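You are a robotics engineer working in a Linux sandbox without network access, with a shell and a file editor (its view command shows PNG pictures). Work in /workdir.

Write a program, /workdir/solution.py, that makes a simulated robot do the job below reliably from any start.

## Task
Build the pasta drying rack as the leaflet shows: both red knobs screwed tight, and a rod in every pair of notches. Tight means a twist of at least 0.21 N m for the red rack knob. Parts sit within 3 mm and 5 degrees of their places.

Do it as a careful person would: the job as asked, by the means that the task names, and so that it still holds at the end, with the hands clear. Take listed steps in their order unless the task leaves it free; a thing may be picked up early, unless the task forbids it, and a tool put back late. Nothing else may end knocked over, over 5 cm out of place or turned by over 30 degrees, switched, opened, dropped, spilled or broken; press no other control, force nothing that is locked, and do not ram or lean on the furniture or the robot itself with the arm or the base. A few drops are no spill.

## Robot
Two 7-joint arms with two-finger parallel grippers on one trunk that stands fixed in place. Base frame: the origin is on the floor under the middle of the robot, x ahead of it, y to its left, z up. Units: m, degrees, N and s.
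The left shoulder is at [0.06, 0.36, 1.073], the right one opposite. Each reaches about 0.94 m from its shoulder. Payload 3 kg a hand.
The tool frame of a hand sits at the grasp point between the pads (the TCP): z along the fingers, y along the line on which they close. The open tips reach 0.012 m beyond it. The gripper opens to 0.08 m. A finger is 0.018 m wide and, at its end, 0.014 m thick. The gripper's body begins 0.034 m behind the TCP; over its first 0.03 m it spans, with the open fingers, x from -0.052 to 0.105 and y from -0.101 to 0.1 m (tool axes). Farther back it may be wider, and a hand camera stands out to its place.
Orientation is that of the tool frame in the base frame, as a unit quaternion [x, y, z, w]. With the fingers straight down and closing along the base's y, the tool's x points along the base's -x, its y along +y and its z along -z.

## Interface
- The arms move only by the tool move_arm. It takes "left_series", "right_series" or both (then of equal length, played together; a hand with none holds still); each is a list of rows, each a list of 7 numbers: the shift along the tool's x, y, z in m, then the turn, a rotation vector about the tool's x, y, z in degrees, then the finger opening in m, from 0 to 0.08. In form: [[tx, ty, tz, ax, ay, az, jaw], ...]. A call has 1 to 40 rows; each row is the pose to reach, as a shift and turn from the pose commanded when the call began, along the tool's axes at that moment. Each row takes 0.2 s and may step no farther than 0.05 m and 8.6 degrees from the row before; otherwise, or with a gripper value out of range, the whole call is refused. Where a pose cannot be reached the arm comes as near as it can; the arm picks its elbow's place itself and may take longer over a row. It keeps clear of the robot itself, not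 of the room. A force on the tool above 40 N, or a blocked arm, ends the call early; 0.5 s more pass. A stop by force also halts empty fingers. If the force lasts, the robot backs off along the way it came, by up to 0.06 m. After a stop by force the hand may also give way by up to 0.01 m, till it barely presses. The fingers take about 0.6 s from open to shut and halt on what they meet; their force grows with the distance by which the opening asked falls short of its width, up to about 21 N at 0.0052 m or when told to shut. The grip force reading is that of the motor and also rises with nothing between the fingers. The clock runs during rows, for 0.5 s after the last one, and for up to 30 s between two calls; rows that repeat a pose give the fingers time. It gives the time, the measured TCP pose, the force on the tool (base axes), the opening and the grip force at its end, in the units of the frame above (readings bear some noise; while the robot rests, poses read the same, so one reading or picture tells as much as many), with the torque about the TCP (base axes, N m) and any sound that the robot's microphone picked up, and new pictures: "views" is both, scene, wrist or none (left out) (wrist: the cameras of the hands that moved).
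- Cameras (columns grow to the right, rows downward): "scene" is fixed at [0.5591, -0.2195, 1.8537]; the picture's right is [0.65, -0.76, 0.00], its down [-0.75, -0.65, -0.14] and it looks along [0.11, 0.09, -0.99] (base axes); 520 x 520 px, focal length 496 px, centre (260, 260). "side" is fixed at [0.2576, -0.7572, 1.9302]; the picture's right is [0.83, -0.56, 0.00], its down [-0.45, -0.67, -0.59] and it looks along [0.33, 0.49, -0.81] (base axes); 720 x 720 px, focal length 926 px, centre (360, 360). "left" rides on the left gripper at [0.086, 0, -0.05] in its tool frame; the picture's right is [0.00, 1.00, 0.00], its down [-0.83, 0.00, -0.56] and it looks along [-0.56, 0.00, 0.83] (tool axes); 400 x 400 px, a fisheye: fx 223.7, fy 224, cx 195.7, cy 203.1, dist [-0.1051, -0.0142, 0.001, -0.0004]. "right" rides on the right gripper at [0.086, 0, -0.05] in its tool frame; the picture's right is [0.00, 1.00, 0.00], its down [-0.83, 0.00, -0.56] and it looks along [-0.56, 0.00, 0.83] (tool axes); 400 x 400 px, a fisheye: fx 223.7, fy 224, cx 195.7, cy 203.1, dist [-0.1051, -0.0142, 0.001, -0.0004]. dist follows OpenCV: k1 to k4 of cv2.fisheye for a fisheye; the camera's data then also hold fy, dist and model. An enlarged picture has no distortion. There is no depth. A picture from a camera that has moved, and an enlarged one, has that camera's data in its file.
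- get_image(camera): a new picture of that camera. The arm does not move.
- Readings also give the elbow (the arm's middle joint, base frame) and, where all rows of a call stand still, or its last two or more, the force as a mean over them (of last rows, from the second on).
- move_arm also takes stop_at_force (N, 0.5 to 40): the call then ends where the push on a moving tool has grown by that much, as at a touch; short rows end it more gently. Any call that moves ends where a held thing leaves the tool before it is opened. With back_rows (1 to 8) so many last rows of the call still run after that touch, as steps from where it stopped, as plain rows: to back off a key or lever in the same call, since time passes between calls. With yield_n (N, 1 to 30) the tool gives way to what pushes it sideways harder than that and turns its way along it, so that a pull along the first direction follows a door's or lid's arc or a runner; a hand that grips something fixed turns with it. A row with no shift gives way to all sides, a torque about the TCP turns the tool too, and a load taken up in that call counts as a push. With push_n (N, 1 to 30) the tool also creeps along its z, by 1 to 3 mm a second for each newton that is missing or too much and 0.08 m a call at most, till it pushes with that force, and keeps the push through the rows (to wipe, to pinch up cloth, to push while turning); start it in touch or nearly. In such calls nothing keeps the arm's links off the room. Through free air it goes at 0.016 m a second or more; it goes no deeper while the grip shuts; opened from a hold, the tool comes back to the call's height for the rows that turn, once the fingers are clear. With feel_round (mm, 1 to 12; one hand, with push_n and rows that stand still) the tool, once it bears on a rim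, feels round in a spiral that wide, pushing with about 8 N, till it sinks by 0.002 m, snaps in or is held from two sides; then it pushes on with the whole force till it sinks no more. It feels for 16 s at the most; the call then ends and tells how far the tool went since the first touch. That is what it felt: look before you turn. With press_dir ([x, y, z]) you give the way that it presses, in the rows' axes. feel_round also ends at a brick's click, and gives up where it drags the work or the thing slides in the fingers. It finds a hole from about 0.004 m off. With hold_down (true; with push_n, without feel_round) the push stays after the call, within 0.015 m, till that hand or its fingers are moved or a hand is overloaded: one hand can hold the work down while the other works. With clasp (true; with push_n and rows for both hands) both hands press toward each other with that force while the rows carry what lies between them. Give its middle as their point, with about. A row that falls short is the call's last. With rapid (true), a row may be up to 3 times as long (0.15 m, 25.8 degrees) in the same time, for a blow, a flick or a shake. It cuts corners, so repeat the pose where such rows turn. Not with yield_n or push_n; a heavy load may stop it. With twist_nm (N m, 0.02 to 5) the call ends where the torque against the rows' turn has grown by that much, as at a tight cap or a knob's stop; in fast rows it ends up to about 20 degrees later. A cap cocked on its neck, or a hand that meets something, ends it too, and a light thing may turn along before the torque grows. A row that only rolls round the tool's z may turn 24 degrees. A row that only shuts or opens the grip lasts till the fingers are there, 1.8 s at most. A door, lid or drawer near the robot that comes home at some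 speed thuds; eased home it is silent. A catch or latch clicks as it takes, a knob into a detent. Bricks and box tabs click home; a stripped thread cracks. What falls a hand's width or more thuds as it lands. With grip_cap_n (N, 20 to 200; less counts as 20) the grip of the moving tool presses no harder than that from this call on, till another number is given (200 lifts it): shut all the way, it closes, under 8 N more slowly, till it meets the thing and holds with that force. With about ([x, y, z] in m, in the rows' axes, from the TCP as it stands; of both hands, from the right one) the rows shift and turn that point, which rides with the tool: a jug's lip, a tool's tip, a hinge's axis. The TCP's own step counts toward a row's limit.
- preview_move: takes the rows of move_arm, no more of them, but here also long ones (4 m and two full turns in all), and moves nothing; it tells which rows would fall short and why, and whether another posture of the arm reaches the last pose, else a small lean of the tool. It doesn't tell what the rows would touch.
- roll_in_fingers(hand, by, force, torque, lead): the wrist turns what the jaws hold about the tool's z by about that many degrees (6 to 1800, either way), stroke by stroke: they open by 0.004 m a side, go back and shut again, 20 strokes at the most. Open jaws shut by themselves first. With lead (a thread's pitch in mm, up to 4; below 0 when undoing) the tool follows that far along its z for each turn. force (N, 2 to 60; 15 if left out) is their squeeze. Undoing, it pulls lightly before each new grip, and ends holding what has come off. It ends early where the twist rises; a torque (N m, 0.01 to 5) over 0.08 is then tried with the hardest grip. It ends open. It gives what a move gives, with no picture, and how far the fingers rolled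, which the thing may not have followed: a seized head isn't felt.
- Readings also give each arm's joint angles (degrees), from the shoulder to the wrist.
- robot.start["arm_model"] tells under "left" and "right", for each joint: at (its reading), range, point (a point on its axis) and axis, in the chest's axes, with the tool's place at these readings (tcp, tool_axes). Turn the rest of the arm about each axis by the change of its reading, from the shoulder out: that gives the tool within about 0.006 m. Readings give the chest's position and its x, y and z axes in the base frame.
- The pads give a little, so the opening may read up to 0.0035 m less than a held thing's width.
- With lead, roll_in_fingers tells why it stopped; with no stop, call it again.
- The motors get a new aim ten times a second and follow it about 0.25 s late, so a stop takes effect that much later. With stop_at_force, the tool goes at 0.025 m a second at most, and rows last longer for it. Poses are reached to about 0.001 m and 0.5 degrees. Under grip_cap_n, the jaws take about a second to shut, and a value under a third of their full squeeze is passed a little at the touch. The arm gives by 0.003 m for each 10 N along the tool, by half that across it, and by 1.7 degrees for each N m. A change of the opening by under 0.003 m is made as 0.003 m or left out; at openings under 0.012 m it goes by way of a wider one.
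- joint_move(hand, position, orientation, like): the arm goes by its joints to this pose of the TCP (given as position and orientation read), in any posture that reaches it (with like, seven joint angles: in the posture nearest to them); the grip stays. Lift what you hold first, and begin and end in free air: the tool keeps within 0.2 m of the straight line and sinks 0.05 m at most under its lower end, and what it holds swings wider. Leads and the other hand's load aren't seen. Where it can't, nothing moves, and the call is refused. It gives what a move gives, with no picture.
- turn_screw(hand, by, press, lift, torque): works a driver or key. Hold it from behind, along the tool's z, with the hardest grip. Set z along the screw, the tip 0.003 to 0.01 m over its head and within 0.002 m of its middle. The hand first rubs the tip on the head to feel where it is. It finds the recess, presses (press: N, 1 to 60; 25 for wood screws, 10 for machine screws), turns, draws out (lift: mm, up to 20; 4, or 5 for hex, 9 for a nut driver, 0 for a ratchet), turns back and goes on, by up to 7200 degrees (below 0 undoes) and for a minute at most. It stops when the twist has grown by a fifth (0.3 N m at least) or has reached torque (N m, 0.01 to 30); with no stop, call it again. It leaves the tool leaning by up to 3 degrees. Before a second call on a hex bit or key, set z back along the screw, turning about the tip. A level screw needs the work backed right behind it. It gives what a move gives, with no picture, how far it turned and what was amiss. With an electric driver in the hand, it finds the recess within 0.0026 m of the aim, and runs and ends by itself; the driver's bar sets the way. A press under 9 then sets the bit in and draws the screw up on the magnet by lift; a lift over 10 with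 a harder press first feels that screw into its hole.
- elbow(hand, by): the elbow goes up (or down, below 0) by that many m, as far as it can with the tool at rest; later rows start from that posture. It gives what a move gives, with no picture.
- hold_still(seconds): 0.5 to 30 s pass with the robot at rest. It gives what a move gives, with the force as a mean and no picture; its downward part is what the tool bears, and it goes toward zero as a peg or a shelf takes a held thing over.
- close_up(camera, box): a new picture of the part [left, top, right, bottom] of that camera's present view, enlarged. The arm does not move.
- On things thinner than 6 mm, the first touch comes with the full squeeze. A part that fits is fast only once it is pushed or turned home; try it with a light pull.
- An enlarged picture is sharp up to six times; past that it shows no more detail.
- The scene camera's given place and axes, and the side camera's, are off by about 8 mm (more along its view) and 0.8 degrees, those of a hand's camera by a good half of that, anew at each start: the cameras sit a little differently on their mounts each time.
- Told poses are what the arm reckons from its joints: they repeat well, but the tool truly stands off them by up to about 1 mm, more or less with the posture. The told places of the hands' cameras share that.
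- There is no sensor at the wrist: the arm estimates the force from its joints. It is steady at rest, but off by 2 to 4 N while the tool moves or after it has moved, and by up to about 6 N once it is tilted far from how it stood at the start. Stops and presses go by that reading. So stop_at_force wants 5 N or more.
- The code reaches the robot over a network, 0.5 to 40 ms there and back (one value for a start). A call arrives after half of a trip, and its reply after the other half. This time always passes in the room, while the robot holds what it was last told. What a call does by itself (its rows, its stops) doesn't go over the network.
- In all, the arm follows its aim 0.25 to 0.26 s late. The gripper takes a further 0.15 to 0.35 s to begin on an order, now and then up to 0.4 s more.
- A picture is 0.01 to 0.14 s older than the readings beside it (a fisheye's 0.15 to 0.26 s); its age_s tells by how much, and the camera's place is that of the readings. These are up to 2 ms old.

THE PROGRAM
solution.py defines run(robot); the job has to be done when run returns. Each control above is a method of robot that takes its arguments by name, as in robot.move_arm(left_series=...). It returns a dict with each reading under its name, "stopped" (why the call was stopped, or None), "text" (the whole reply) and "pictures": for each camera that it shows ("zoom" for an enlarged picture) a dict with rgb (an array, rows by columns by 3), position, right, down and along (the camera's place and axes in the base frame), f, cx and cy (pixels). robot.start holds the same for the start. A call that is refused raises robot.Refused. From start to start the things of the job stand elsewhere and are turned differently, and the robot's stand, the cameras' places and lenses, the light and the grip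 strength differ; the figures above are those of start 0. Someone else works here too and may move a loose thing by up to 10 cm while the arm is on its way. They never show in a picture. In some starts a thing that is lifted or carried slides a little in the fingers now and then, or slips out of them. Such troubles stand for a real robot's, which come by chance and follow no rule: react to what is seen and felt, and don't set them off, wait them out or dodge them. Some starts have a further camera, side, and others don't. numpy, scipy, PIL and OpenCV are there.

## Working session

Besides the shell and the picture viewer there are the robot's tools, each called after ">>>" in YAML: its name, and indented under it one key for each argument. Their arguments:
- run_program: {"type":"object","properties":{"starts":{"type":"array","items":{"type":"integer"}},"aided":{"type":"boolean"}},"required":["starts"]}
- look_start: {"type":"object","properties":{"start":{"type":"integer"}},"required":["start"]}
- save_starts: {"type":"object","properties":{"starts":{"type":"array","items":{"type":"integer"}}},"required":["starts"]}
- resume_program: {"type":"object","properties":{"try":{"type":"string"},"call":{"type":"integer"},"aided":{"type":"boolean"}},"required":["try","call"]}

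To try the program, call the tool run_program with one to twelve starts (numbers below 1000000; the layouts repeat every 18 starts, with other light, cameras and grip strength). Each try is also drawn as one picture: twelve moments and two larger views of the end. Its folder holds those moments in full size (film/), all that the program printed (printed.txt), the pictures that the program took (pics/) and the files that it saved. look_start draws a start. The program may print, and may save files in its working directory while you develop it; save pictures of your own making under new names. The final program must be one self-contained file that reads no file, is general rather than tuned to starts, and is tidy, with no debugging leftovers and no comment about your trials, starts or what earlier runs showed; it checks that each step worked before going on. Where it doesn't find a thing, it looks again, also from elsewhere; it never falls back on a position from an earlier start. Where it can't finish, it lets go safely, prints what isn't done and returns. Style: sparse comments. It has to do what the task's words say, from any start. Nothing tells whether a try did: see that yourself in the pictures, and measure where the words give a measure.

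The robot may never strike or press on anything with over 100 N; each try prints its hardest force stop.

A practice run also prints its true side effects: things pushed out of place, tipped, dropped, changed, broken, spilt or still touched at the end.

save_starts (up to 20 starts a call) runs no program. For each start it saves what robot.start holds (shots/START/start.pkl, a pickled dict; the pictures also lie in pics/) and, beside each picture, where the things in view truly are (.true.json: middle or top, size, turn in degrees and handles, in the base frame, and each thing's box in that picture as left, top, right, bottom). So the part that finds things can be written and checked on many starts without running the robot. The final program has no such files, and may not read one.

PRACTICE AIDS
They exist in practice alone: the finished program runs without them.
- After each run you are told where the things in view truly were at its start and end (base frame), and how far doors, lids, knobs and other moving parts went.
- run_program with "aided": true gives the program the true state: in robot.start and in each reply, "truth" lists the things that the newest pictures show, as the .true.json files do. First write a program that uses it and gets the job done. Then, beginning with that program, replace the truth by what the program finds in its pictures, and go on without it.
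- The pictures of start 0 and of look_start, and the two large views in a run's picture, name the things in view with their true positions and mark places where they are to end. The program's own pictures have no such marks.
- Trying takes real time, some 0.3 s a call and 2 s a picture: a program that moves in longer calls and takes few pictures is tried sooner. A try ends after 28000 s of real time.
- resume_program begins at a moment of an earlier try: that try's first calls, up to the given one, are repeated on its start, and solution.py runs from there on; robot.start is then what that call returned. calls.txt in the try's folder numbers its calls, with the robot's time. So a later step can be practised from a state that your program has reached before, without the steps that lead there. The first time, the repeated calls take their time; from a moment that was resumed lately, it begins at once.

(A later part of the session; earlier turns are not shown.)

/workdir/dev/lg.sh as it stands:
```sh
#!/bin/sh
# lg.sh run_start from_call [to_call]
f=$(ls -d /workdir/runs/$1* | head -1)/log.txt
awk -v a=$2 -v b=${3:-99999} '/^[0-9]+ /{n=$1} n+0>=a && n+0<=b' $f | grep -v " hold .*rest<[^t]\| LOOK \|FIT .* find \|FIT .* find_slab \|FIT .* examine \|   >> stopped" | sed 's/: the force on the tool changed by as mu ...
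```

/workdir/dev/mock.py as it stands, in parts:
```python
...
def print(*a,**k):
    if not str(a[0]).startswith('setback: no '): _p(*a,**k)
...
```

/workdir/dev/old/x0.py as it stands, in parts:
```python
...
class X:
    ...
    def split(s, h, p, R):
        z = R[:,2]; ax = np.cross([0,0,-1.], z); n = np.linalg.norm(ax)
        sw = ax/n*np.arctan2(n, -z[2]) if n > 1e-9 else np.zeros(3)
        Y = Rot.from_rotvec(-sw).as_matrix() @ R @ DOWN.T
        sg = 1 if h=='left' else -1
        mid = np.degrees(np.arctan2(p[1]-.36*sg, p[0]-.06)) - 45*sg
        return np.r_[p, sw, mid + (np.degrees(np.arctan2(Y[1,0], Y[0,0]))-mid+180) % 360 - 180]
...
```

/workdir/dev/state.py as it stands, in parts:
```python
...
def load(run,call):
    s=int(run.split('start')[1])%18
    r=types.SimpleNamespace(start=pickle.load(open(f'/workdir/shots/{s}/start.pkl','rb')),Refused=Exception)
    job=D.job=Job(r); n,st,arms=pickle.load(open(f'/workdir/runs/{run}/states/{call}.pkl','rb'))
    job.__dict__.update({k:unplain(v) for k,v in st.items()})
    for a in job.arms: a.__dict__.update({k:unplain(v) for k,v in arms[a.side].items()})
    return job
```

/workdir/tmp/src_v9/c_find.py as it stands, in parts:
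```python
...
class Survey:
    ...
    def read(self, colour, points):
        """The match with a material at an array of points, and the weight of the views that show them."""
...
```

```bash
cd /workdir; cat > dev/drops.py <<'E'
import re,glob,pickle,sys,numpy as np
K={'knob':'knob','rod':'drying rod','rail':'rail','upright':'upright'}
for f in sorted(glob.glob('/workdir/runs/0[3-9]*/log.txt')):
    if len(sys.argv)>1 and f.split('/')[3]<sys.argv[1]: continue
    L=open(f).read().split('\n'); ev=[]; kind=None; pos=None; prev=None
    for i,l in enumerate(L):
        m=re.match(r'   FIT (\w+) .* confirm',l)
        if m: kind=m[1]
        m=re.match(r'(\d+) t\d+ move .*?\[([-\d. ]+)\] yaw',l)
        if m: prev,pos=pos,(int(m[1]),np.array(m[2].split(),float))
        if l.startswith('PRINT') and ('left the tool' in l or 'STRESS' in l): ev.append((kind,pos,'S' if 'STRESS' in l else 'R'))
    if not ev: continue
    try: V=pickle.load(open(f.replace('.txt','.pkl'),'rb'))
    except Exception: continue
    for kind,(c,p),w in ev:
        num=lambda e:int(e['tag'].split()[0].split('/')[1])
        get=lambda E:{tuple(t['centre']):t for e in E for t in e['truth'] or [] if K[kind] in t['name']}
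        before=get([e for e in V if num(e)<c]); after=get([e for e in V if num(e)>c][:7])
        new=[(k,t['tilt']) for k,t in after.items() if all(np.linalg.norm(np.subtract(k,b))>.003 for b in before)]
        print(f.split('/')[3],c,w,kind,p.round(2),[(np.round(k,2).tolist(),t,'d=%.2f'%np.hypot(*(k-p)[:2])) for k,t in new])
E
python dev/drops.py; W=230 sh dev/lg.sh 048_start54 674 679; grep -n "== tighten" runs/048_start54/log.txt
```

```text
674 t1088 L 1 turn_knob<fill  [0.7329 0.0652 0.9561] yaw-144.5 sl1 F [-2.8,0.7,1.9] T [-0.08,0.12,0.18] gap 0.0279 21.0 q 5 42 25 76 -19 64 -111
676 t1090 L 1 turn_knob<fill  [0.7327 0.0643 0.9561] yaw-147.1 sl1 F [-2.7,0.6,2.6] T [-0.06,-0.07,0.21] gap 0.0281 21.5 q 5 43 26 76 -20 65 -113
678 t1092 L 7 turn_knob<fill {'twist_nm': 0.25} [0.7311 0.0639 0.9547] yaw-168.1 sl1 F [-3.9,0.4,1.8] T [0.0,0.0,-0.1] gap 0.0 16.6 q 3 43 29 76 -22 65 -132
   STOPPED: stopped in row 4 (left hand): the held thing left the tool
== SETBACK in screw stopped in row 4 (left hand): the held thing left the tool
== SETBACK in mount stopped in row 4 (left hand): the held thing left the tool
== SETBACK in advance stopped in row 4 (left hand): the held thing left the tool
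PRINT setback: stopped in row 4 (left hand): the held thing left the tool
== let_go call 678 real 1522 []
679 t1093 L 1 grip<let_go  [0.7316 0.0635 0.9545] yaw-168.3 sl1 F [-3.5,0.6,1.8] T [-0.02,0.05,-0.12] gap 0.0149 0.1 q 3 43 29 76 -22 65 -132
1431:== tighten call 709 real 1567 ['place5']Traceback (most recent call last):
  File "/workdir/dev/drops.py", line 18, in <module>
    before=get([e for e in V if num(e)<c]); after=get([e for e in V if num(e)>c][:7])
  File "/workdir/dev/drops.py", line 17, in <lambda>
    get=lambda E:{tuple(t['centre']):t for e in E for t in e['truth'] or [] if K[kind] in t['name']}
                                                                               ~^^^^^^
KeyError: None
```

```bash
cd /workdir; sed -i "s/if l.startswith('PRINT') and (/if kind and l.startswith('PRINT') and (/" dev/drops.py; python dev/drops.py | cut -c1-170;  W=150 sh dev/lg.sh 048_start54 709 760 | grep -v FIT | tail -22
```

```text
037_start15 634 R rod [ 0.77 -0.24  1.01] [([0.77, -0.17, 0.76], 81, 'd=0.06')]
037_start8 130 R upright [0.79 0.26 0.96] [([0.77, 0.37, 0.78], 101, 'd=0.11')]
039_start1 85 R knob [0.67 0.32 0.79] [([0.63, 0.32, 0.75], 90, 'd=0.04')]
039_start1 259 R upright [0.72 0.21 0.98] [([0.89, 0.21, 0.75], 90, 'd=0.17')]
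039_start9 594 R rod [ 0.82 -0.37  0.93] [([0.82, -0.37, 0.76], 88, 'd=0.01')]
041_start21 703 R rod [ 0.83 -0.19  0.98] [([0.87, -0.16, 0.76], 92, 'd=0.05')]
042_start24 140 S knob [0.65 0.67 0.79] [([0.64, 0.68, 0.75], 180, 'd=0.01')]
042_start24 217 S knob [0.64 0.68 0.79] [([0.56, 0.71, 0.75], 90, 'd=0.08')]
042_start24 303 S upright [0.73 0.23 0.98] [([0.68, 0.26, 0.75], 90, 'd=0.06')]
042_start24 415 S upright [0.82 0.32 0.98] [([0.87, 0.25, 0.77], 87, 'd=0.09')]
042_start31 76 S knob [0.82 0.29 1.  ] []
042_start31 179 S upright [0.71 0.13 0.96] [([0.7, 0.14, 0.86], 7, 'd=0.01')]
042_start31 340 S upright [0.71 0.13 0.96] [([0.71, 0.14, 0.87], 5, 'd=0.01'), ([0.69, 0.12, 0.86], 9, 'd=0.02')]
042_start32 121 S upright [0.76 0.05 0.96] [([0.83, 0.2, 0.77], 90, 'd=0.16')]
042_start32 213 R upright [0.63 0.5  0.79] []
042_start32 285 R upright [0.66 0.4  0.94] [([0.7, 0.43, 0.75], 90, 'd=0.05')]
042_start32 371 S rail [0.7  0.56 0.81] [([0.71, 0.51, 0.75], 0, 'd=0.05')]
042_start32 436 S upright [0.7  0.26 0.95] [([0.74, 0.33, 0.78], 78, 'd=0.08')]
042_start32 536 S rail [0.52 0.43 0.81] [([0.6, 0.48, 0.75], 0, 'd=0.10')]
042_start32 773 S rod [ 0.67 -0.19  0.83] [([0.78, -0.11, 0.75], 87, 'd=0.14')]
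042_start32 873 S rod [ 0.81 -0.16  1.01] [([0.78, -0.17, 0.75], 86, 'd=0.03'), ([0.87, 0.09, 0.93], 90, 'd=0.25')]
042_start32 937 R rod [ 0.76 -0.15  0.79] [([0.79, -0.17, 0.76], 86, 'd=0.03')]
042_start32 1019 S rod [ 0.72 -0.4   0.98] []
042_start35 81 S upright [0.67 0.18 0.98] [([0.73, 0.18, 0.78], 90, 'd=0.06')]
042_start35 205 S upright [0.69 0.18 0.98] [([0.75, 0.28, 0.77], 90, 'd=0.12'), ([0.76, 0.22, 0.77], 79, 'd=0.08')]
042_start35 461 S rail [0.47 0.34 0.83] [([0.54, 0.21, 0.01], 0, 'd=0.15')]
047_start41 107 R rail [0.72 0.26 0.95] [([0.72, 0.24, 0.75], 90, 'd=0.02')]
048_start44 577 R rod [ 0.78 -0.31  1.01] [([0.73, -0.38, 0.76], 85, 'd=0.09')]
048_start48 98 R knob [0.6  0.4  0.83] [([0.51, -0.03, 0.01], 90, 'd=0.45')]
048_start54 78 R knob [0.75 0.15 0.93] [([0.73, 0.15, 0.75], 90, 'd=0.02')]
048_start54 188 R knob [0.65 0.58 0.8 ] [([0.66, 0.57, 0.75], 90, 'd=0.01')]
048_start54 678 R knob [0.73 0.06 0.95] [([0.73, 0.07, 0.95], 0, 'd=0.00')]
733 t1171 L 1 turn_knob<screw<tighten  [0.7312 0.0658 0.9561] yaw23.9 sl0 F [-1.8,0.4,1.1] T [-0.05,0.18,0.46] gap 0.0277 21.4 q 18 39 6 77 -4 62 49
735 t1173 L 1 turn_knob<screw<tighten  [0.7314 0.0651 0.956 ] yaw21.0 sl0 F [-2.2,0.7,2.6] T [-0.11,0.16,0.44] gap 0.0281 21.0 q 18 39 7 77 -5 62 47
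737 t1175 L 1 grip<screw<tighten  [0.7323 0.0659 0.9561] yaw20.5 sl0 F [-1.2,0.5,2.5] T [-0.07,0.04,0.23] gap 0.038 0.2 q 18 39 7 77 -5 62 46
738 t1176 L 5 screw<tighten  [0.7321 0.0661 1.0064] yaw20.5 sl0 F [-1.2,0.5,0.9] T [0.18,0.18,-0.06] gap 0.038 0.1 q 18 37 7 74 -4 68 46
== advance call 740 real 1621 []
== square call 740 real 1621 ['place2']
741 t1181 L 15 tr<rack_view<square  [0.6296 0.6204 1.0923] yaw-59.8 sl0 F [-0.6,2.1,1.7] T [-0.3,0.1,0.15] gap 0.038 0.1 q -23 13 -1 98 0 69 -84
742 t1186 R 20 tr<rack_view<square  [ 0.6612 -0.0225  1.1185] yaw180.4 sl34 F [0.1,-0.4,-1.8] T [-0.04,0.04,0.15] gap 0.08 0.3 q 34 10 -3 107 -29 35 -
745 t1189 R 8 tr<square  [ 0.7318 -0.1309  0.9774] yaw156.6 sl0 F [0.0,-0.4,-0.2] T [-0.03,0.14,0.16] gap 0.0359 0.0 q 22 33 -4 84 2 62 -139
746 t1192 R 8 square {'saf': 8} [ 0.7316 -0.1306  0.9377] yaw156.2 sl0 F [-0.3,-1.3,0.5] T [0.16,0.08,0.19] gap 0.0359 0.1 q 22 36 -3 86 2 57 -138
747 t1192 R 1 grip<square  [ 0.7316 -0.1306  0.9377] yaw156.2 sl0 F [-0.1,-1.2,0.6] T [0.15,0.1,0.2] gap 0.0256 20.4 q 22 36 -3 86 2 57 -138
748 t1194 R 3 square {'saf': 12} [ 0.733  -0.128   0.9379] yaw158.8 sl0 F [-1.0,-1.5,-0.5] T [0.05,-0.01,-0.01] gap 0.0256 21.2 q 21 36 -3 85 2 58 -14
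749 t1196 R 1 grip<square  [ 0.7329 -0.1279  0.9389] yaw159.3 sl0 F [-0.5,-0.9,-1.5] T [0.0,-0.04,0.01] gap 0.0357 0.0 q 21 36 -3 85 2 58 -141
750 t1197 R 4 square  [ 0.7334 -0.128   0.9785] yaw159.2 sl0 F [-0.2,-0.6,-0.6] T [0.11,0.21,-0.06] gap 0.0357 0.1 q 22 34 -4 83 2 62 -141
751 t1199 R 6 tr<rack_view<square  [ 0.6647 -0.0022  1.1177] yaw150.1 sl34 F [-0.7,-0.4,-1.5] T [0.11,-0.06,0.1] gap 0.0796 0.1 q 47 19 -12 92 -31 58 
754 t1202 R 6 tr<square  [ 0.7319 -0.1286  0.9775] yaw157.5 sl0 F [-0.2,-1.3,0.6] T [0.24,0.08,0.08] gap 0.0361 0.1 q 23 33 -5 84 3 62 -140
755 t1204 R 8 square {'saf': 8} [ 0.7325 -0.1298  0.9384] yaw157.3 sl0 F [-0.2,-1.1,0.5] T [0.13,0.02,0.28] gap 0.0361 0.1 q 22 36 -4 85 3 58 -140
756 t1205 R 1 grip<square  [ 0.7326 -0.1299  0.9382] yaw157.3 sl0 F [-0.3,-1.0,0.1] T [0.07,0.05,0.29] gap 0.0256 21.3 q 22 36 -4 85 3 58 -140
757 t1207 R 3 square {'saf': 12} [ 0.7336 -0.1263  0.9384] yaw160.1 sl0 F [0.5,-1.6,2.5] T [-0.17,-0.12,-0.2] gap 0.0256 20.7 q 22 36 -4 84 2 58 -142
758 t1208 R 1 grip<square  [ 0.733  -0.1257  0.9384] yaw160.5 sl0 F [-1.1,-1.0,-0.1] T [0.05,-0.14,0.02] gap 0.0357 0.1 q 22 36 -4 85 3 57 -143
759 t1209 R 4 square  [ 0.7337 -0.126   0.9779] yaw160.5 sl0 F [-0.1,-0.5,0.2] T [0.17,0.11,-0.03] gap 0.0357 0.0 q 22 34 -3 83 2 62 -142
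760 t1212 R 10 tr<rack_view<square  [0.6767 0.0126 1.1178] yaw120.0 sl34 F [0.2,-1.2,-0.9] T [0.06,0.04,0.1] gap 0.08 0.1 q 51 37 -18 63 -22 85 -80
```

```bash
cd /workdir; wc -l src/*; ls tmp | head -50; ls runs | tail -20
```

```text
   342 src/a_geo.py
   200 src/b_see.py
   193 src/c_find.py
   202 src/d_arm.py
   431 src/e_plan.py
   324 src/f_look.py
   474 src/g_job.py
  2166 total
a.png
a0.png
a1.png
all.txt
b.png
b1.py
c.png
c1.py
c2.py
c3.py
c4.py
dbg_up.py
e1.py
e2.py
e3.py
e4.py
e5.py
e6.py
e7.py
ed.py
ed1.py
f1.py
m1.py
m1.txt
m2.py
m2.txt
m3.py
m4.py
m5.py
m6.py
m7.py
mk1.txt
mk2.txt
mont.py
o1.txt
o2.txt
r1.txt
r2.txt
rel.py
scenes0.png
scenes1.png
sheet.py
sol_exp.py
src_v0
src_v1
src_v2
src_v3
src_v4
src_v5
src_v6
041_start21
041_start22
041_start28
042_start24
042_start31
042_start32
042_start35
043_start37
043_start41
044_start41
046_start41
047_start41
048_start43
048_start44
048_start45
048_start48
048_start51
048_start52
048_start54
048_start59
```

```bash
cd /workdir; cat src/g_job*
```

```text
# ---------------------------------------------------------------- the job

TAPS = sorted(itertools.product(range(-3, 4), range(-2, 3)), key=lambda tap: tap[0] ** 2 + 1.8 * tap[1] ** 2)
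WIDTHS = {UPRIGHT: (0.018, 0.026), RAIL: (0.009, 0.029), KNOB: (0.018, 0.031), ROD: (0.005, 0.012)}
SLIDING = (0.004, 0.0007, 0.004, 0.7, 4, 0.7)
STEADY = (0.001, 0.0005, 0.001, 0.5, 1, 0.5)
PITCH, KNOB_GRIP_Z = 0.001, 0.0185
FIRM, TIGHT = 0.25, 0.35


class Job(Lookout):
    def __init__(self, robot):
        super().__init__(robot)
        self.tight, self.true, self.tows = set(), set(), 0

    def clamp(self, arm, part, hold):
        """Looks once more and grips the part; gives its pose in the tool's frame."""
        shape = part.shape
        arm.opening = OPENING[shape]
        self.travel(arm, hold @ shift(z=-HOVER))
        seen, grasp = self.confirm(arm, part), inverse(hold) @ squared(part).pose
        if shape is KNOB:
            hold = shift(*(seen.middle - part.middle) * (1, 1, 0)) @ hold
        else:
            hold = squared(seen).pose @ inverse(grasp)
        part.put(seen.pose)
        arm.settle(hold @ shift(z=-0.028), 0.02)
        if arm.move(hold, step=0.005, stop_at_force=10):
            self.snags.append(hold)
            raise Setback(f"the fingers met something beside the {shape.name}")
        if not WIDTHS[shape][0] < arm.grip(0) < WIDTHS[shape][1]:
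            raise Setback(f"the fingers missed the {shape.name}")
        return grasp

    def take(self, arm, part, hold):
        arm.grasp, arm.load = self.clamp(arm, part, hold), part.shape
        self.loose.remove(part)
        arm.move(shift(z=0.035) @ arm.tool, step=0.01)

    def check_load(self, arm, views, spread):
        """Measures how the load sits in the fingers."""
        swings = (0, 2.5, -2.5, 5, -5) if arm.load is UPRIGHT else (0,)
        guesses = [Part(arm.load, arm.tool @ turn(y=swing) @ arm.grasp) for swing in swings]
        held, backed = best_fit(slid(arm.carried) if spread is SLIDING else guesses, views, spread, arm.tool, enough=0.79)
        if backed < self.sure(arm.load) - 0.06:
            raise Setback(f"the {arm.load.name} has slipped")
        arm.grasp = inverse(arm.tool) @ held.pose

    def check_target(self, arm, part, views, spread, frame=None):
        """Measures, in the same views as the load, the part that is to take it."""
        seen, backed = fit(part, views, spread, frame, [arm.carried, *self.screens(part)])
        if backed < 0.5:
            raise Setback(f"the {part.shape.name} is not where it was")
        return seen

    def carry(self, arm, pose):
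        """Takes the load to a pose and looks whether it has slid on the way."""
        for _ in range(2):
            self.travel(arm, pose @ inverse(arm.grasp))
            arm.rest()
            view = arm.look_at_load()
            self.check_load(arm, [view], SLIDING)
            if np.linalg.norm(arm.carried.corners - apply(pose, arm.load.corners), axis=1).max() < 0.005:
                break
        return view

    def withdraw(self, arm, opening):
        arm.grip(opening)
        arm.move(arm.tool @ shift(z=-0.02), arm.drawn_in(arm.tool @ shift(z=-HOVER)), step=0.012)

    def release(self, arm):
        part, arm.load = arm.carried, None
        self.loose.append(part)
        self.withdraw(arm, OPENING[part.shape])
        return part

    def insert(self, arm, goal, entry, pitch):
        """Lowers the load into goal; where it meets the rim, entry above goal, it taps round about."""
        frame = turn(z=heading((goal @ inverse(arm.grasp))[:3, 0]))
        for tap in TAPS:
            aim = shift(*apply(frame, (*tap, 0)) * pitch) @ goal
            arm.bring(shift(z=entry + 0.003) @ aim)
            arm.lower(0.009, 6)
            if arm.carried.pose[2, 3] < goal[2, 3] + entry - 0.003:
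                arm.lower(arm.carried.pose[2, 3] - goal[2, 3] + 0.004, 6 if arm.load is KNOB else 10)
                if arm.carried.pose[2, 3] < goal[2, 3] + 0.0025:
                    return
            arm.move(shift(z=goal[2, 3] + entry + 0.003 - arm.carried.pose[2, 3]) @ arm.tool, step=0.005)
        raise Setback(f"the {arm.load.name} does not go home")

    def set_upright(self, arm, place, goal):
        self.carry(arm, shift(z=0.04) @ goal)
        arm.bring(shift(z=0.026) @ goal)
        arm.rest()
        views = [arm.look(arm.carried.corners), arm.look(apply(goal, block((-0.012, -0.012, -0.008), (0.012, 0.012, 0.035))))]
        self.check_load(arm, views, STEADY)
        base = self.check_target(arm, self.base, views, (0.002, 0.002, 0, 0, 0, 0.4))
        self.insert(arm, base.pose @ inverse(self.base.pose) @ goal, -FOOT_Z, 0.0008)
        self.loose.remove(self.release(arm))

    def set_rail(self, arm, place, goal):
        upright = place.beside(UPRIGHT).on(self.base)
        aside = goal[:3, 1] * np.sign(goal[:3, 1] @ (arm.shoulder - goal[:3, 3]))
        views = [self.carry(arm, shift(*0.035 * aside + 0.042 * UP) @ goal)]
        views += [arm.look(apply(arm.carried.pose, block((-0.03, -0.013, 0), (0.03, 0.013, RAIL_Z)))),
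                  arm.look(apply(upright.pose, block((-0.015, -0.015, 0.13), (0.015, 0.015, STUD_Z))))]
        self.check_load(arm, views[:2], STEADY)
        seen = self.check_target(arm, upright, views[::2], (0.001, 0.001, 0.0002, 0.7, 0.7, 2), upright.pose)
        twisted = heading((inverse(upright.pose) @ seen.pose)[:3, 0])
        aim = flat(*apply(seen.pose, (0, 0, TENON_Z))[:2], goal[2, 3], heading(goal[:3, 0]) + twisted)
        arm.bring(shift(z=0.038) @ aim)
        self.insert(arm, aim, TENON_Z - RAIL_SEAT_Z, 0.0008)
        arm.move(shift(*arm.carried.pose[:3, 3]) @ turn(z=-twisted) @ shift(*-arm.carried.pose[:3, 3]) @ arm.tool, angle=2)
        self.loose.remove(self.release(arm))

    def find_stud(self, arm, place, view):
        upright = place.beside(UPRIGHT).on(self.base)
        rail = place.beside(RAIL).on(self.base)
        rail = self.check_target(arm, rail, [view], (0.002, 0.002, 0.0002, 0.3, 0.3, 3))
        upright = Part(UPRIGHT, rail.pose @ turn(z=-90) @ shift(z=-RAIL_SEAT_Z))
        seen, _ = fit(upright, [view], (0.0006, 0.0006, 0, 0, 0, 3), screens=[arm.carried, rail])
        return apply(seen.pose, (0, 0, STUD_Z))

    def set_knob(self, arm, place, goal):
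        self.carry(arm, shift(z=0.032) @ goal)
        view = arm.look(np.vstack([arm.carried.corners, apply(goal, ring(0.02, 0))]))
        self.check_load(arm, [view], STEADY)
        stud, idle = self.find_stud(arm, place, view), [arm.twist]
        self.insert(arm, flat(*stud - 0.006 * UP, heading(goal[:3, 0])), 0.006, 0.0015)
        arm.load = None
        self.filled.append(place)
        self.screw(arm, place, np.r_[stud[:2], goal[2, 3] + KNOB_GRIP_Z], idle)

    def turn_knob(self, arm, axis, angle, step, press=0.0, **options):
        """Turns the hand clockwise about a vertical axis, following the thread."""
        back = inverse(arm.tool)
        rows = [shift(*axis - (press + PITCH * turned / 360) * UP) @ turn(z=-turned) @ shift(*-axis) @ arm.tool
                for turned in np.linspace(0, angle, int(np.ceil(angle / step)) + 1)[1:]]
        return arm.play([untwist(back @ row) for row in rows], **options)

    def regrip_knob(self, arm, axis):
        """Opens the fingers, winds the wrist back and grips again; gives the twists read with empty fingers."""
        arm.grip(0.038)
        back = arm.winding(arm.tool) - 140
        arm.play([(0, 0, 0, 0, 0, angle) for angle in np.linspace(0, back, int(abs(back) // 22) + 2)[1:]])
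        idle = [arm.twist]
        arm.move(hand_pose(axis, arm.mid_yaw(axis) + 140))
        idle.append(arm.twist)
        if not WIDTHS[KNOB][0] < arm.grip(0) < WIDTHS[KNOB][1]:
            raise Setback("the fingers missed the knob")
        return idle

    def screw(self, arm, place, axis, idle):
        """Turns the gripped knob down stroke by stroke, and then in small steps until it is tight."""
        turned, twists = 0, []
        while turned < 3600:
            before = arm.winding(arm.tool)
            met = self.turn_knob(arm, axis, min(275, before + 125), 7, 0.001 if turned < 400 else 0.0003, twist_nm=0.25)
            idle += [] if met else [arm.twist]
            for step in range(9 if met else 0):
                self.turn_knob(arm, axis, 2.5, 2.5)
                arm.rest()
                twists.append(arm.twist - np.median(idle))
                if sum(twist > FIRM for twist in twists) >= 5 or step and min(twists[-2:]) > TIGHT:
                    arm.grip(0.038)
                    arm.move(shift(z=0.05) @ arm.tool, step=0.012)
                    return self.check_knob(arm, place)
                if step and max(twists[-2:]) < 0.12:
                    break
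            turned += max(60, before - arm.winding(arm.tool))
            if arm.winding(arm.tool) < -100 or met and max(twists[-2:]) > 0.12:
                idle += self.regrip_knob(arm, axis)
        raise Setback("the knob does not get tight")

    def check_knob(self, arm, place):
        """A knob that is tight has to sit down on its rail."""
        arm.rest()
        knob = place.on(self.base)
        view = arm.look(np.vstack([knob.corners, apply(knob.pose, ring(0.04, 0))]))
        rail = self.sight(place.beside(RAIL), [view], (0.003, 0.003, 0.0002, 0.3, 0.3, 4))
        if not rail:
            raise Setback("the rail is not where it was")
        knob = Part(KNOB, rail.pose @ shift(z=RAIL_Z))
        seen, backed = fit(knob, [view], (0.0004, 0.0004, 0.003, 0, 0, 0))
        if backed < 0.5 or seen.pose[2, 3] > knob.pose[2, 3] + 0.002:
            raise Setback("the knob does not sit on its rail")
        self.tight.add(place)

    def tighten(self, place):
        """Goes on with a knob that is already on its stud."""
        knob = place.on(self.base)
        arm = self.arms_for(knob)[0]
        arm.opening = 0.038
        self.travel(arm, hand_pose(knob.middle + 0.06 * UP, arm.mid_yaw(knob.middle) + 60))
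        arm.rest()
        view = arm.look(np.vstack([knob.corners, apply(knob.pose, ring(0.04, 0.01))]))
        seen, backed = fit(Part(KNOB, shift(z=0.003) @ knob.pose), [view], (0.001, 0.001, 0.004, 0, 0, 0))
        if backed < 0.5:
            raise Setback("the knob is not on its stud")
        axis = np.r_[seen.pose[:2, 3], knob.pose[2, 3] + KNOB_GRIP_Z]
        if arm.move(hand_pose(axis, arm.mid_yaw(axis) + 60), step=0.005, stop_at_force=8):
            raise Setback("the fingers met something beside the knob")
        self.screw(arm, place, axis, self.regrip_knob(arm, axis))

    def square(self, place):
        """Turns a rail, which the tightening has twisted along, back across the base."""
        rail = place.on(self.base)
        things = [thing for thing in self.things() if apart(thing.pose, rail.pose) > 0.001]
        options = [(self.strain(arm, hold, OPENING[RAIL], things, rail) + effort, arm, hold) for arm in self.arms
                   for along, effort in [(-0.069, 0), (0.069, 0), (-0.043, 0.5), (0.043, 0.5)] for spin in (0, 180)
                   for hold in [rail.pose @ hand_pose((along, 0, RAIL_Z), spin)]]
        strain, arm, hold = min(options, key=lambda option: option[0])
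        grasp, aim = inverse(rail.pose) @ hold, 0.0
        for number in range(5):
            seen = self.sight(place, [self.rack_view(arm)], (0.002, 0.002, 0.0005, 0.5, 0.5, 4))
            if not seen:
                raise Setback("the rail is not where it was")
            error = wrap(heading(seen.pose[:3, 0]) - heading(place.on(self.base).pose[:3, 0]), 180)
            if abs(error) < 0.5 + 0.2 * number or strain == np.inf or number == 4:
                break
            aim = np.clip(aim - error, -3, 3) if number else 0.0
            arm.opening = OPENING[RAIL]
            self.travel(arm, shift(z=0.04) @ seen.pose @ grasp)
            if arm.move(seen.pose @ grasp, step=0.005, stop_at_force=8):
                raise Setback("the fingers met something beside the rail")
            arm.grip(0)
            arm.move(seen.pose @ turn(z=aim - error) @ grasp, step=0.002, angle=1.5, stop_at_force=12)
            arm.grip(OPENING[RAIL])
            arm.move(shift(z=0.04) @ arm.tool, step=0.012)
        self.true.add(place)

    def measure_rails(self, arm):
        view = self.rack_view(arm)
        self.rails = [self.sight(place, [view]) for place in PLACES if place.shape is RAIL]
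        if not all(self.rails):
            raise Setback("a rail is not where it was")
        return view

    def set_rod(self, arm, place, goal):
        goal = self.notches(place) @ inverse(place.on(self.base).pose) @ goal
        view = self.carry(arm, shift(z=0.03) @ goal)
        rail = min(self.rails, key=lambda one: np.linalg.norm(one.middle - view.eye))
        notch = apply(rail.pose, (place.offset[1, 3], 0, ROD_Z))
        views = [view, arm.look(notch + block((-0.025, -0.025, -0.01), (0.025, 0.025, 0.03)))]
        self.check_load(arm, views, STEADY)
        seen = self.check_target(arm, rail, views, (0.0015, 0.0015, 0.001, 0.3, 0.3, 0.3), shift(*notch))
        goal = shift(*apply(seen.pose, (place.offset[1, 3], 0, ROD_Z)) - notch) @ goal
        arm.bring(shift(z=0.012) @ goal)
        arm.lower(0.012, 6)
        rod = self.release(arm)
        if not self.in_notches(place, [self.measure_rails(arm)]):
            raise Setback("a rod missed its notches")
        self.loose.remove(rod)

    def mount(self, place):
        """Fills a place with the handiest loose part; tells whether there was one."""
        parts = [part for part in self.loose if part.shape is place.shape]
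        for part in sorted(parts, key=lambda one: (self.stored(one), -round(one.middle[2] / 0.03), one.middle[0])):
            plan = self.plan_mounting(part, place)
            if plan:
                arm, hold, goal = plan
                if place.shape is ROD and not self.rails:
                    self.measure_rails(arm)
                self.take(arm, part, hold)
                {UPRIGHT: self.set_upright, RAIL: self.set_rail, KNOB: self.set_knob, ROD: self.set_rod}[part.shape](
                    arm, place, goal)
                if place not in self.filled:
                    self.filled.append(place)
                return True
        return False

    def put_down(self, arm, pose):
        self.travel(arm, shift(z=0.035) @ pose @ inverse(arm.grasp))
        arm.rest()
        with contextlib.suppress(Setback):
            self.check_load(arm, [arm.look_at_load()], SLIDING)
            arm.bring(shift(z=0.02) @ pose)
        lowest = min(arm.carried.lowest, arm.body(arm.tool, OPENING[arm.load])[:, 2].min() - 0.0015)
        arm.lower(lowest - self.table, 6)
        part = self.release(arm)
        part.put(resting(part.shape, evened(part.pose) @ part.pose, *part.middle[:2], self.table).pose)
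        return part

    def set_aside(self, part):
        """Takes a part to a bare spot, turning a knob over on the way; tells whether there was a way to."""
        self.awkward.append(part.pose)
        plan = None if part.standing else self.plan_set_down(part)
        if plan:
            arm, hold, pose = plan
            self.take(arm, part, hold)
            part = self.put_down(arm, pose)
            self.follow(part)
        return bool(plan)

    def follow(self, part):
        """Sees how a part has come to lie."""
        self.examine(part)
        if part not in self.loose:
            raise Setback(f"the {part.shape.name} is not where it was expected")

    def slide(self, part):
        """Slides a part with the fingertips on its top; tells whether there was a useful way to."""
        plan = self.plan_slide(part)
        if not plan:
            return False
        arm, tool, step = plan
        arm.opening = 0.036
        self.travel(arm, arm.drawn_in(shift(z=0.04) @ tool @ shift(z=-0.03)))
        seen = self.confirm(arm, part)
        arm.grip(0)
        arm.move(shift(*seen.middle - part.middle + 0.006 * UP) @ tool)
        if not arm.lower(0.012, 6):
            raise Setback(f"the fingers missed the {part.shape.name}")
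        arm.move(*[arm.tool] * 4, shift(*step) @ arm.tool, step=0.003, push_n=7, press_dir=(-tool[2, :3]).tolist())
        arm.move(shift(z=0.04) @ arm.tool, step=0.01)
        part.put(shift(*step) @ seen.pose)
        self.follow(part)
        return True

    def tip(self, rail):
        """Tips a rail over toward its foot; tells whether there was room to."""
        plan = self.plan_tip(rail, self.things(rail))
        if not plan:
            return False
        arm, poses, fallen = plan
        arm.opening = 0.016
        self.travel(arm, shift(z=HOVER) @ poses[0])
        change = shift(*(self.confirm(arm, rail).middle - rail.middle) * (1, 1, 0))
        poses = [change @ pose for pose in poses]
        arm.move(shift(z=0.03) @ poses[0])
        if arm.move(poses[0], step=0.005, stop_at_force=8) or arm.move(*poses[1:], stop_at_force=12):
            raise Setback("the rail does not tip")
        arm.move(shift(z=0.05) @ arm.tool)
        rail.put(change @ fallen)
        self.follow(rail)
        return True

    def roll(self, rail):
        """Rolls an upturned rail onto its side; tells whether there was a way to."""
        plan = self.plan_roll(rail)
        if plan:
            arm, hold, pose = plan
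            self.take(arm, rail, hold)
            self.carry(arm, shift(z=0.03) @ pose)
            arm.bring(shift(z=0.002) @ pose)
            arm.load = None
            arm.grip(0.065)
            arm.move(shift(z=0.05) @ arm.tool, step=0.012)
            outward = unit(-pose[:3, 2] * (1, 1, 0))
            self.loose.append(resting(RAIL, turn(z=heading(pose[:3, 0])), *(pose[:3, 3] + 0.01 * outward)[:2], self.table))
            self.follow(self.loose[-1])
        return bool(plan)

    def right_up(self, part):
        """Takes a step toward getting a rail or knob the right way up; tells whether there was one."""
        steps = [] if part.shape is KNOB else [self.tip if part.tilt < 135 else self.roll, self.slide]
        return any(step(part) for step in [*steps, self.set_aside])

    def tow(self):
        """Moves the base, by an upright that stands in it, to where it is handy; tells whether there was a way to."""
        plan = self.plan_tow()
        if plan:
            arm, upright, hold, steps = plan
            self.tows, self.rails = self.tows + 1, None
            self.clamp(arm, upright, hold)
            link = inverse(self.base.pose) @ arm.tool
            arm.move(*[step @ link for step in steps], step=0.004, angle=2, stop_at_force=28)
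            towed = arm.tool @ inverse(link)
            self.base = Part(BASE, flat(*towed[:2, 3], self.base.pose[2, 3], heading(towed[:3, 0])))
            self.withdraw(arm, OPENING[UPRIGHT])
            self.measure_base(arm)
        return bool(plan)

    def crowded(self, part):
        """Whether the rack will be in the way of the hand that takes this part."""
        things = self.things(part) + [place.on(self.base) for place in PLACES[:6] if place not in self.filled]
        return self.ease(part, things) > self.ease(part, self.things(part)) + 2.5

    def advance(self):
        """Does the next step; tells whether there was one."""
        if any(self.right_up(part) for part in self.loose if part.shape in (RAIL, KNOB) and part.tilt > 40):
            return True
        if self.tows < 6 and TowPlanner(self).lacking and (self.tow() if self.filled else self.fill(self.order(UPRIGHT)[-1])):
            return True
        for part in self.loose:
            if part.shape in (RAIL, KNOB) and len(self.filled) < 2 and self.crowded(part) and self.set_aside(part):
                return True
        for place in self.filled:
            if place.shape is KNOB and place not in self.tight:
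                self.tighten(place)
                return True
        for shape in UPRIGHT, RAIL, KNOB, ROD:
            askew = [place for place in self.filled if place.shape is RAIL and place not in self.true]
            if shape is ROD and askew:
                self.square(askew[0])
                return True
            for place in self.order(shape):
                return self.fill(place)
        return False

    def order(self, shape):
        """The empty places for a shape, the farthest first."""
        shoulder = self.usual(shape).shoulder
        away = np.sign(self.base.pose[:3, 1] @ (self.base.middle - shoulder))
        return sorted((place for place in PLACES if place.shape is shape and place not in self.filled), reverse=True,
                      key=lambda place: (away * place.offset[1, 3], np.linalg.norm(place.on(self.base).middle - shoulder)))

    def fill(self, place):
        """Fills a place, or else makes a part ready for it."""
        shape = place.shape
        parts = [part for part in self.loose if part.shape is shape]
        if (self.mount(place) or any(map(self.set_aside, itertools.chain(self.blockers(parts), parts)))
                or any(map(self.slide, parts))):
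            return True
        if self.missing(shape):
            raise Setback(f"one {shape.name} was not found")
        knobs = [part for part in self.loose if part.shape is KNOB and part not in parts]
        if knobs and self.doubt:
            self.set_aside(knobs[RANDOM.integers(len(knobs))])
        raise Setback(f"no {shape.name} can be taken")

    def let_go(self):
        """Frees both hands, setting down what they carry."""
        for arm in self.arms:
            if arm.load and arm.gap < WIDTHS[arm.load][0]:
                arm.load = None
            if arm.load:
                arm.move(arm.drawn_in(shift(z=0.035) @ arm.tool), step=0.01)
                held, things = arm.carried, self.things() + [place.on(self.base) for place in PLACES]
                spots = self.free_spots(arm, held, things)
                for _, pose in self.set_downs(arm, held, arm.grasp, spots, things, {}):
                    if self.strain(arm, pose @ inverse(arm.grasp), OPENING[arm.load], things) < np.inf:
                        self.put_down(arm, pose)
                        break
            elif arm.tool[2, 3] < arm.home[2, 3] - 0.05:
                arm.grip(min(0.08, max(0.015, arm.gap + 0.01 * (arm.opening == 0))))
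                arm.move(arm.drawn_in(arm.tool @ shift(z=-0.04)), step=0.01)

    def park(self):
        for arm in self.arms:
            self.travel(arm, arm.home)

    def undone(self):
        empty = [place.shape.name for place in PLACES if place not in self.filled]
        report = [f"{empty.count(name)} x {name} not in place" for name in dict.fromkeys(empty)]
        return report + ["a knob is not tight" for place in self.filled if place.shape is KNOB and place not in self.tight]

    def build(self):
        for arm in self.arms:
            arm.move(arm.drawn_in(shift(z=max(0, arm.home[2, 3] - arm.tool[2, 3])) @ arm.tool))
        for _ in range(20):
            try:
                self.let_go()
                self.review()
                for _ in range(60):
                    if not self.advance():
                        self.inspect_rack()
                        if not self.undone():
                            return
            except Setback as setback:
                print(f"setback: {setback}")
                self.doubt, self.rails = self.doubt + 0.3, None
                self.tight &= set(self.filled)


def run(robot):
    job = Job(robot)
    job.build()
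    for step in job.let_go, job.park:
        try:
            step()
        except Setback as setback:
            print(f"setback: {setback}")
    print("not done: " + "; ".join(job.undone()) if job.undone() else "the rack is built")
```

```bash
cd /workdir; cat src/d_arm*
```

```text
# ---------------------------------------------------------------- the arms

DOWN = np.diag([-1.0, 1.0, -1.0, 1.0])
FINGER_POINTS = np.array([(x * wide, y * thick, z) for x in (-1, -0.5, 0, 0.5, 1) for y in (0, 0.33, 0.67, 1)
                          for z, wide, thick in [(0.012, 0.009, 0.014), (0.006, 0.009, 0.015), (0, 0.009, 0.016),
                                                 (-0.008, 0.009, 0.019), (-0.02, 0.011, 0.026)]])
HAND = np.vstack([
    skin((-0.02, -0.099, -0.034), (0.02, 0.099, -0.034), 0.008),
    skin((-0.02, -0.099, -0.06), (0.02, 0.099, -0.046), 0.015),
    skin((-0.028, -0.101, -0.11), (0.028, 0.101, -0.07), 0.02),
    skin((-0.032, -0.095, -0.15), (0.032, 0.095, -0.13), 0.022),
    skin((-0.053, -0.02, -0.088), (-0.026, 0.02, -0.046), 0.014),
    skin((0.03, -0.006, -0.095), (0.09, 0.006, -0.068), 0.014),
    apply(shift(0.086, 0, -0.05) @ turn(y=-34), skin((-0.013, -0.013, -0.026), (0.013, 0.013, 0), 0.009))])
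NECK = np.array([(0, 0, z) for z in np.arange(-0.12, -0.27, -0.024)])
BODY_RADII = np.r_[np.zeros(2 * len(FINGER_POINTS) + len(HAND)), [0.049] * len(NECK), 0.06, 0.055, 0.045, 0.045, [0.055] * 3]
UPPER_ARM, FOREARM, HUB, WRIST = 0.3266, 0.3928, 0.207, 0.088
HOME_JOINTS = [-25, 12, 0, 98, 0, 68, -85]


def hand_pose(point, yaw, lean=0.0, roll=0.0):
    """Fingers down at yaw; lean tips them away from the camera's side, roll about the camera's direction."""
    return flat(*point, yaw) @ turn(x=roll) @ turn(y=-lean) @ DOWN


def slant(tool):
    return angle_between(tool[:3, 2], -UP)


class Arm:
    def __init__(self, bench, side):
        self.bench, self.side, self.sign = bench, side, 1 if side == "left" else -1
        start = bench.robot.start
        chest = np.array(start["chest position"])
        self.shoulder = chest + np.array(start["arm_model"][side]["point"][0]) @ np.array(start["chest axes"])
        self.home = hand_pose(self.shoulder + (0.57, 0.26 * self.sign, 0.02), -60 * self.sign)
        self.lens = start["pictures"][side]
        camera = shift(*self.lens["position"])
        camera[:3, :3] = Rotation.from_matrix(np.c_[self.lens["right"], self.lens["down"], self.lens["along"]]).as_matrix()
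        self.mount = inverse(self.tool) @ camera
        self.opening = min(self.gap, 0.08)
        self.load = self.grasp = None

    def reading(self, name):
        return self.bench.readings[f"{self.side}_{name}"]

    @property
    def tool(self):
        pose = shift(*self.reading("position"))
        pose[:3, :3] = Rotation.from_quat(self.reading("orientation")).as_matrix()
        return pose

    @property
    def gap(self):
        return self.reading("finger_gap")

    @property
    def twist(self):
        return self.reading("torque")[2]

    @property
    def carried(self):
        return Part(self.load, self.tool @ self.grasp)

    def bearing(self, point):
        return heading(point - self.shoulder)

    def mid_yaw(self, point):
        """The hand's yaw at which the last joint is in the middle of its range."""
        return self.bearing(point) - 45 * self.sign

    def wrist(self, tool):
        axis = tool[:3, 2]
        hub = tool[:3, 3] - HUB * axis
        back = self.shoulder - hub
        return hub + WRIST * unit(back - (back @ axis) * axis)

    def forearm(self, tool):
        """The direction from the wrist up the forearm."""
        back = self.shoulder - self.wrist(tool)
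        span, way = np.linalg.norm(back), unit(back)
        bend = np.arccos(np.clip((FOREARM ** 2 + span ** 2 - UPPER_ARM ** 2) / (2 * FOREARM * span), -1, 1)) + 0.21
        return np.cos(bend) * way + np.sin(bend) * unit(UP - way[2] * way)

    def slack(self, tool):
        """How much farther the arm could stretch at this pose."""
        return UPPER_ARM + FOREARM - np.linalg.norm(self.wrist(tool) - self.shoulder)

    def coordinates(self, tool):
        """Position, swing and spin of the tool; the spin is unwound about the middle of the last joint's range."""
        axis = np.array([tool[1, 2], -tool[0, 2], 0])
        swing = unit(axis) * np.degrees(np.arctan2(np.linalg.norm(axis), -tool[2, 2]))
        middle = self.mid_yaw(tool[:3, 3])
        return np.r_[tool[:3, 3], swing, middle + wrap(heading((turn(*-swing) @ tool @ DOWN)[:3, 0]) - middle)]

    def winding(self, tool):
        return self.coordinates(tool)[6] - self.mid_yaw(tool[:3, 3])

    def reaches(self, tool, slack=0.008):
        return self.slack(tool) > slack and abs(self.winding(tool)) < 152

    def drawn_in(self, tool, more=0.0):
        """The pose moved toward the shoulder until it is within reach, and then some more."""
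        inward = unit((self.shoulder - tool[:3, 3]) * (1, 1, 0))
        for _ in range(4):
            tool = shift(*inward * np.clip(0.015 - self.slack(tool), 0, 0.1)) @ tool
        return shift(*inward * more) @ tool

    def path(self, poses, step=0.03, angle=8.0):
        rows = []
        for one, other in itertools.pairwise(map(self.coordinates, poses)):
            change = other - one
            count = max(np.linalg.norm(change[:3]) / step, (np.linalg.norm(change[3:6]) + abs(change[6])) / angle)
            for c in np.linspace(one, other, max(1, int(np.ceil(count))) + 1)[1:]:
                rows.append(shift(*c[:3]) @ turn(*c[3:6]) @ turn(z=c[6]) @ DOWN)
        return rows

    def body(self, tool, opening):
        """Points that stand for the fingers, the hand and the forearm; BODY_RADII holds their radii."""
        finger, wrist, along = FINGER_POINTS + (0, opening / 2, 0), self.wrist(tool), self.forearm(tool)
        inner = self.sign * unit(np.cross(self.shoulder - wrist, tool[:3, 2]))
        balls = [wrist + sideways * inner + back * along for sideways, back in
                 [(0, 0), (0.075, 0), (0.08, 0.06), (0.08, 0.12), (0, 0.1), (0, 0.18), (0, 0.26)]]
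        return np.vstack([apply(tool, np.vstack([finger, finger * (1, -1, 1), HAND, NECK])), balls])

    def play(self, rows, **options):
        """Plays rows of move_arm; where the options ask for a stop, it tells whether one came."""
        series = [[*map(float, row), float(self.opening)] for row in rows]
        reply = self.bench.call("move_arm", **{f"{self.side}_series": series}, **options)
        if reply["stopped"] and (not options or "left the tool" in reply["stopped"]):
            raise Setback(reply["stopped"])
        return bool(reply["stopped"])

    def move(self, *poses, step=0.03, angle=8.0, **options):
        rows = self.path([self.tool, *poses], step, angle)
        for first in range(0, len(rows), 40):
            back = inverse(self.tool)
            if self.play([untwist(back @ row) for row in rows[first:first + 40]], **options):
                return True
        lacking = apart(self.tool, poses[-1])
        if lacking > 0.004 and "out of reach" in self.bench.readings["text"]:
            self.play([untwist(inverse(poses[-1]) @ row) for row in self.path([poses[-1], self.tool])])
            if lacking > 0.012:
                raise Setback(f"the {self.side} hand fell short")
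        return False

    def unwind(self):
        """Sets straight the shoulder's joints, which wind up against each other over many moves."""
        self.bench.call("joint_move", hand=self.side, position=self.reading("position"),
                        orientation=self.reading("orientation"), like=HOME_JOINTS)

    def settle(self, pose, step=0.01):
        """Goes to a pose and corrects what is left."""
        for _ in range(4):
            self.move(pose, pose, step=step)
            if apart(self.tool, pose) < 0.0004:
                break

    def bring(self, pose):
        """Takes the load to a pose."""
        self.settle(pose @ inverse(self.grasp))

    def lower(self, depth, force):
        return self.move(shift(z=-depth) @ self.tool, step=0.003, stop_at_force=force)

    def grip(self, opening):
        self.opening = opening
        self.play([np.zeros(6)])
        return self.gap

    def rest(self):
        self.bench.call("hold_still", seconds=0.5)

    def fisheye(self, points):
        seen = apply(inverse(self.tool @ self.mount), points)
        angle = np.arctan2(np.hypot(seen[:, 0], seen[:, 1]), seen[:, 2]).clip(max=1.0)
        radius = angle * np.polyval([*self.lens["dist"][::-1], 1], angle ** 2) * self.lens["f"]
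        return unit(seen[:, :2]) * radius[:, None] + (self.lens["cx"], self.lens["cy"])

    def look(self, points=None, margin=6):
        """An enlarged picture of these points, or a wide one."""
        centre = np.array([self.lens["cx"], self.lens["cy"]])
        half = widest = 0.56 * self.lens["f"]
        if points is not None:
            spots = self.fisheye(np.atleast_2d(points))
            half = np.clip(np.ptp(spots, axis=0).max() / 2 + margin, 30, widest)
            aside = (spots.min(axis=0) + spots.max(axis=0)) / 2 - centre
            centre = centre + unit(aside) * min(np.linalg.norm(aside), 0.83 * self.lens["f"] - half)
        reply = self.bench.call("close_up", camera=self.side, box=[*map(float, centre - half), *map(float, centre + half)])
        fingers = [Part(FINGER, self.tool @ turn(z=side) @ shift(y=self.gap / 2)) for side in (0, 180)]
        return View(reply["pictures"]["zoom"], self.tool, self.mount, [*fingers, Part(PALM, self.tool)])

    def look_at_load(self):
        points = apply(self.grasp, self.load.cover)
        return self.look(apply(self.tool, points[points[:, 0] > 0] if self.load is ROD else points), 16)

    def vantage(self, point, distance, yaw, lean=0.0):
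        """The tool pose whose camera looks straight at point."""
        tool = hand_pose((0, 0, 0), yaw, lean)
        return shift(*(point - apply(tool @ self.mount, (0, 0, distance)))) @ tool
```

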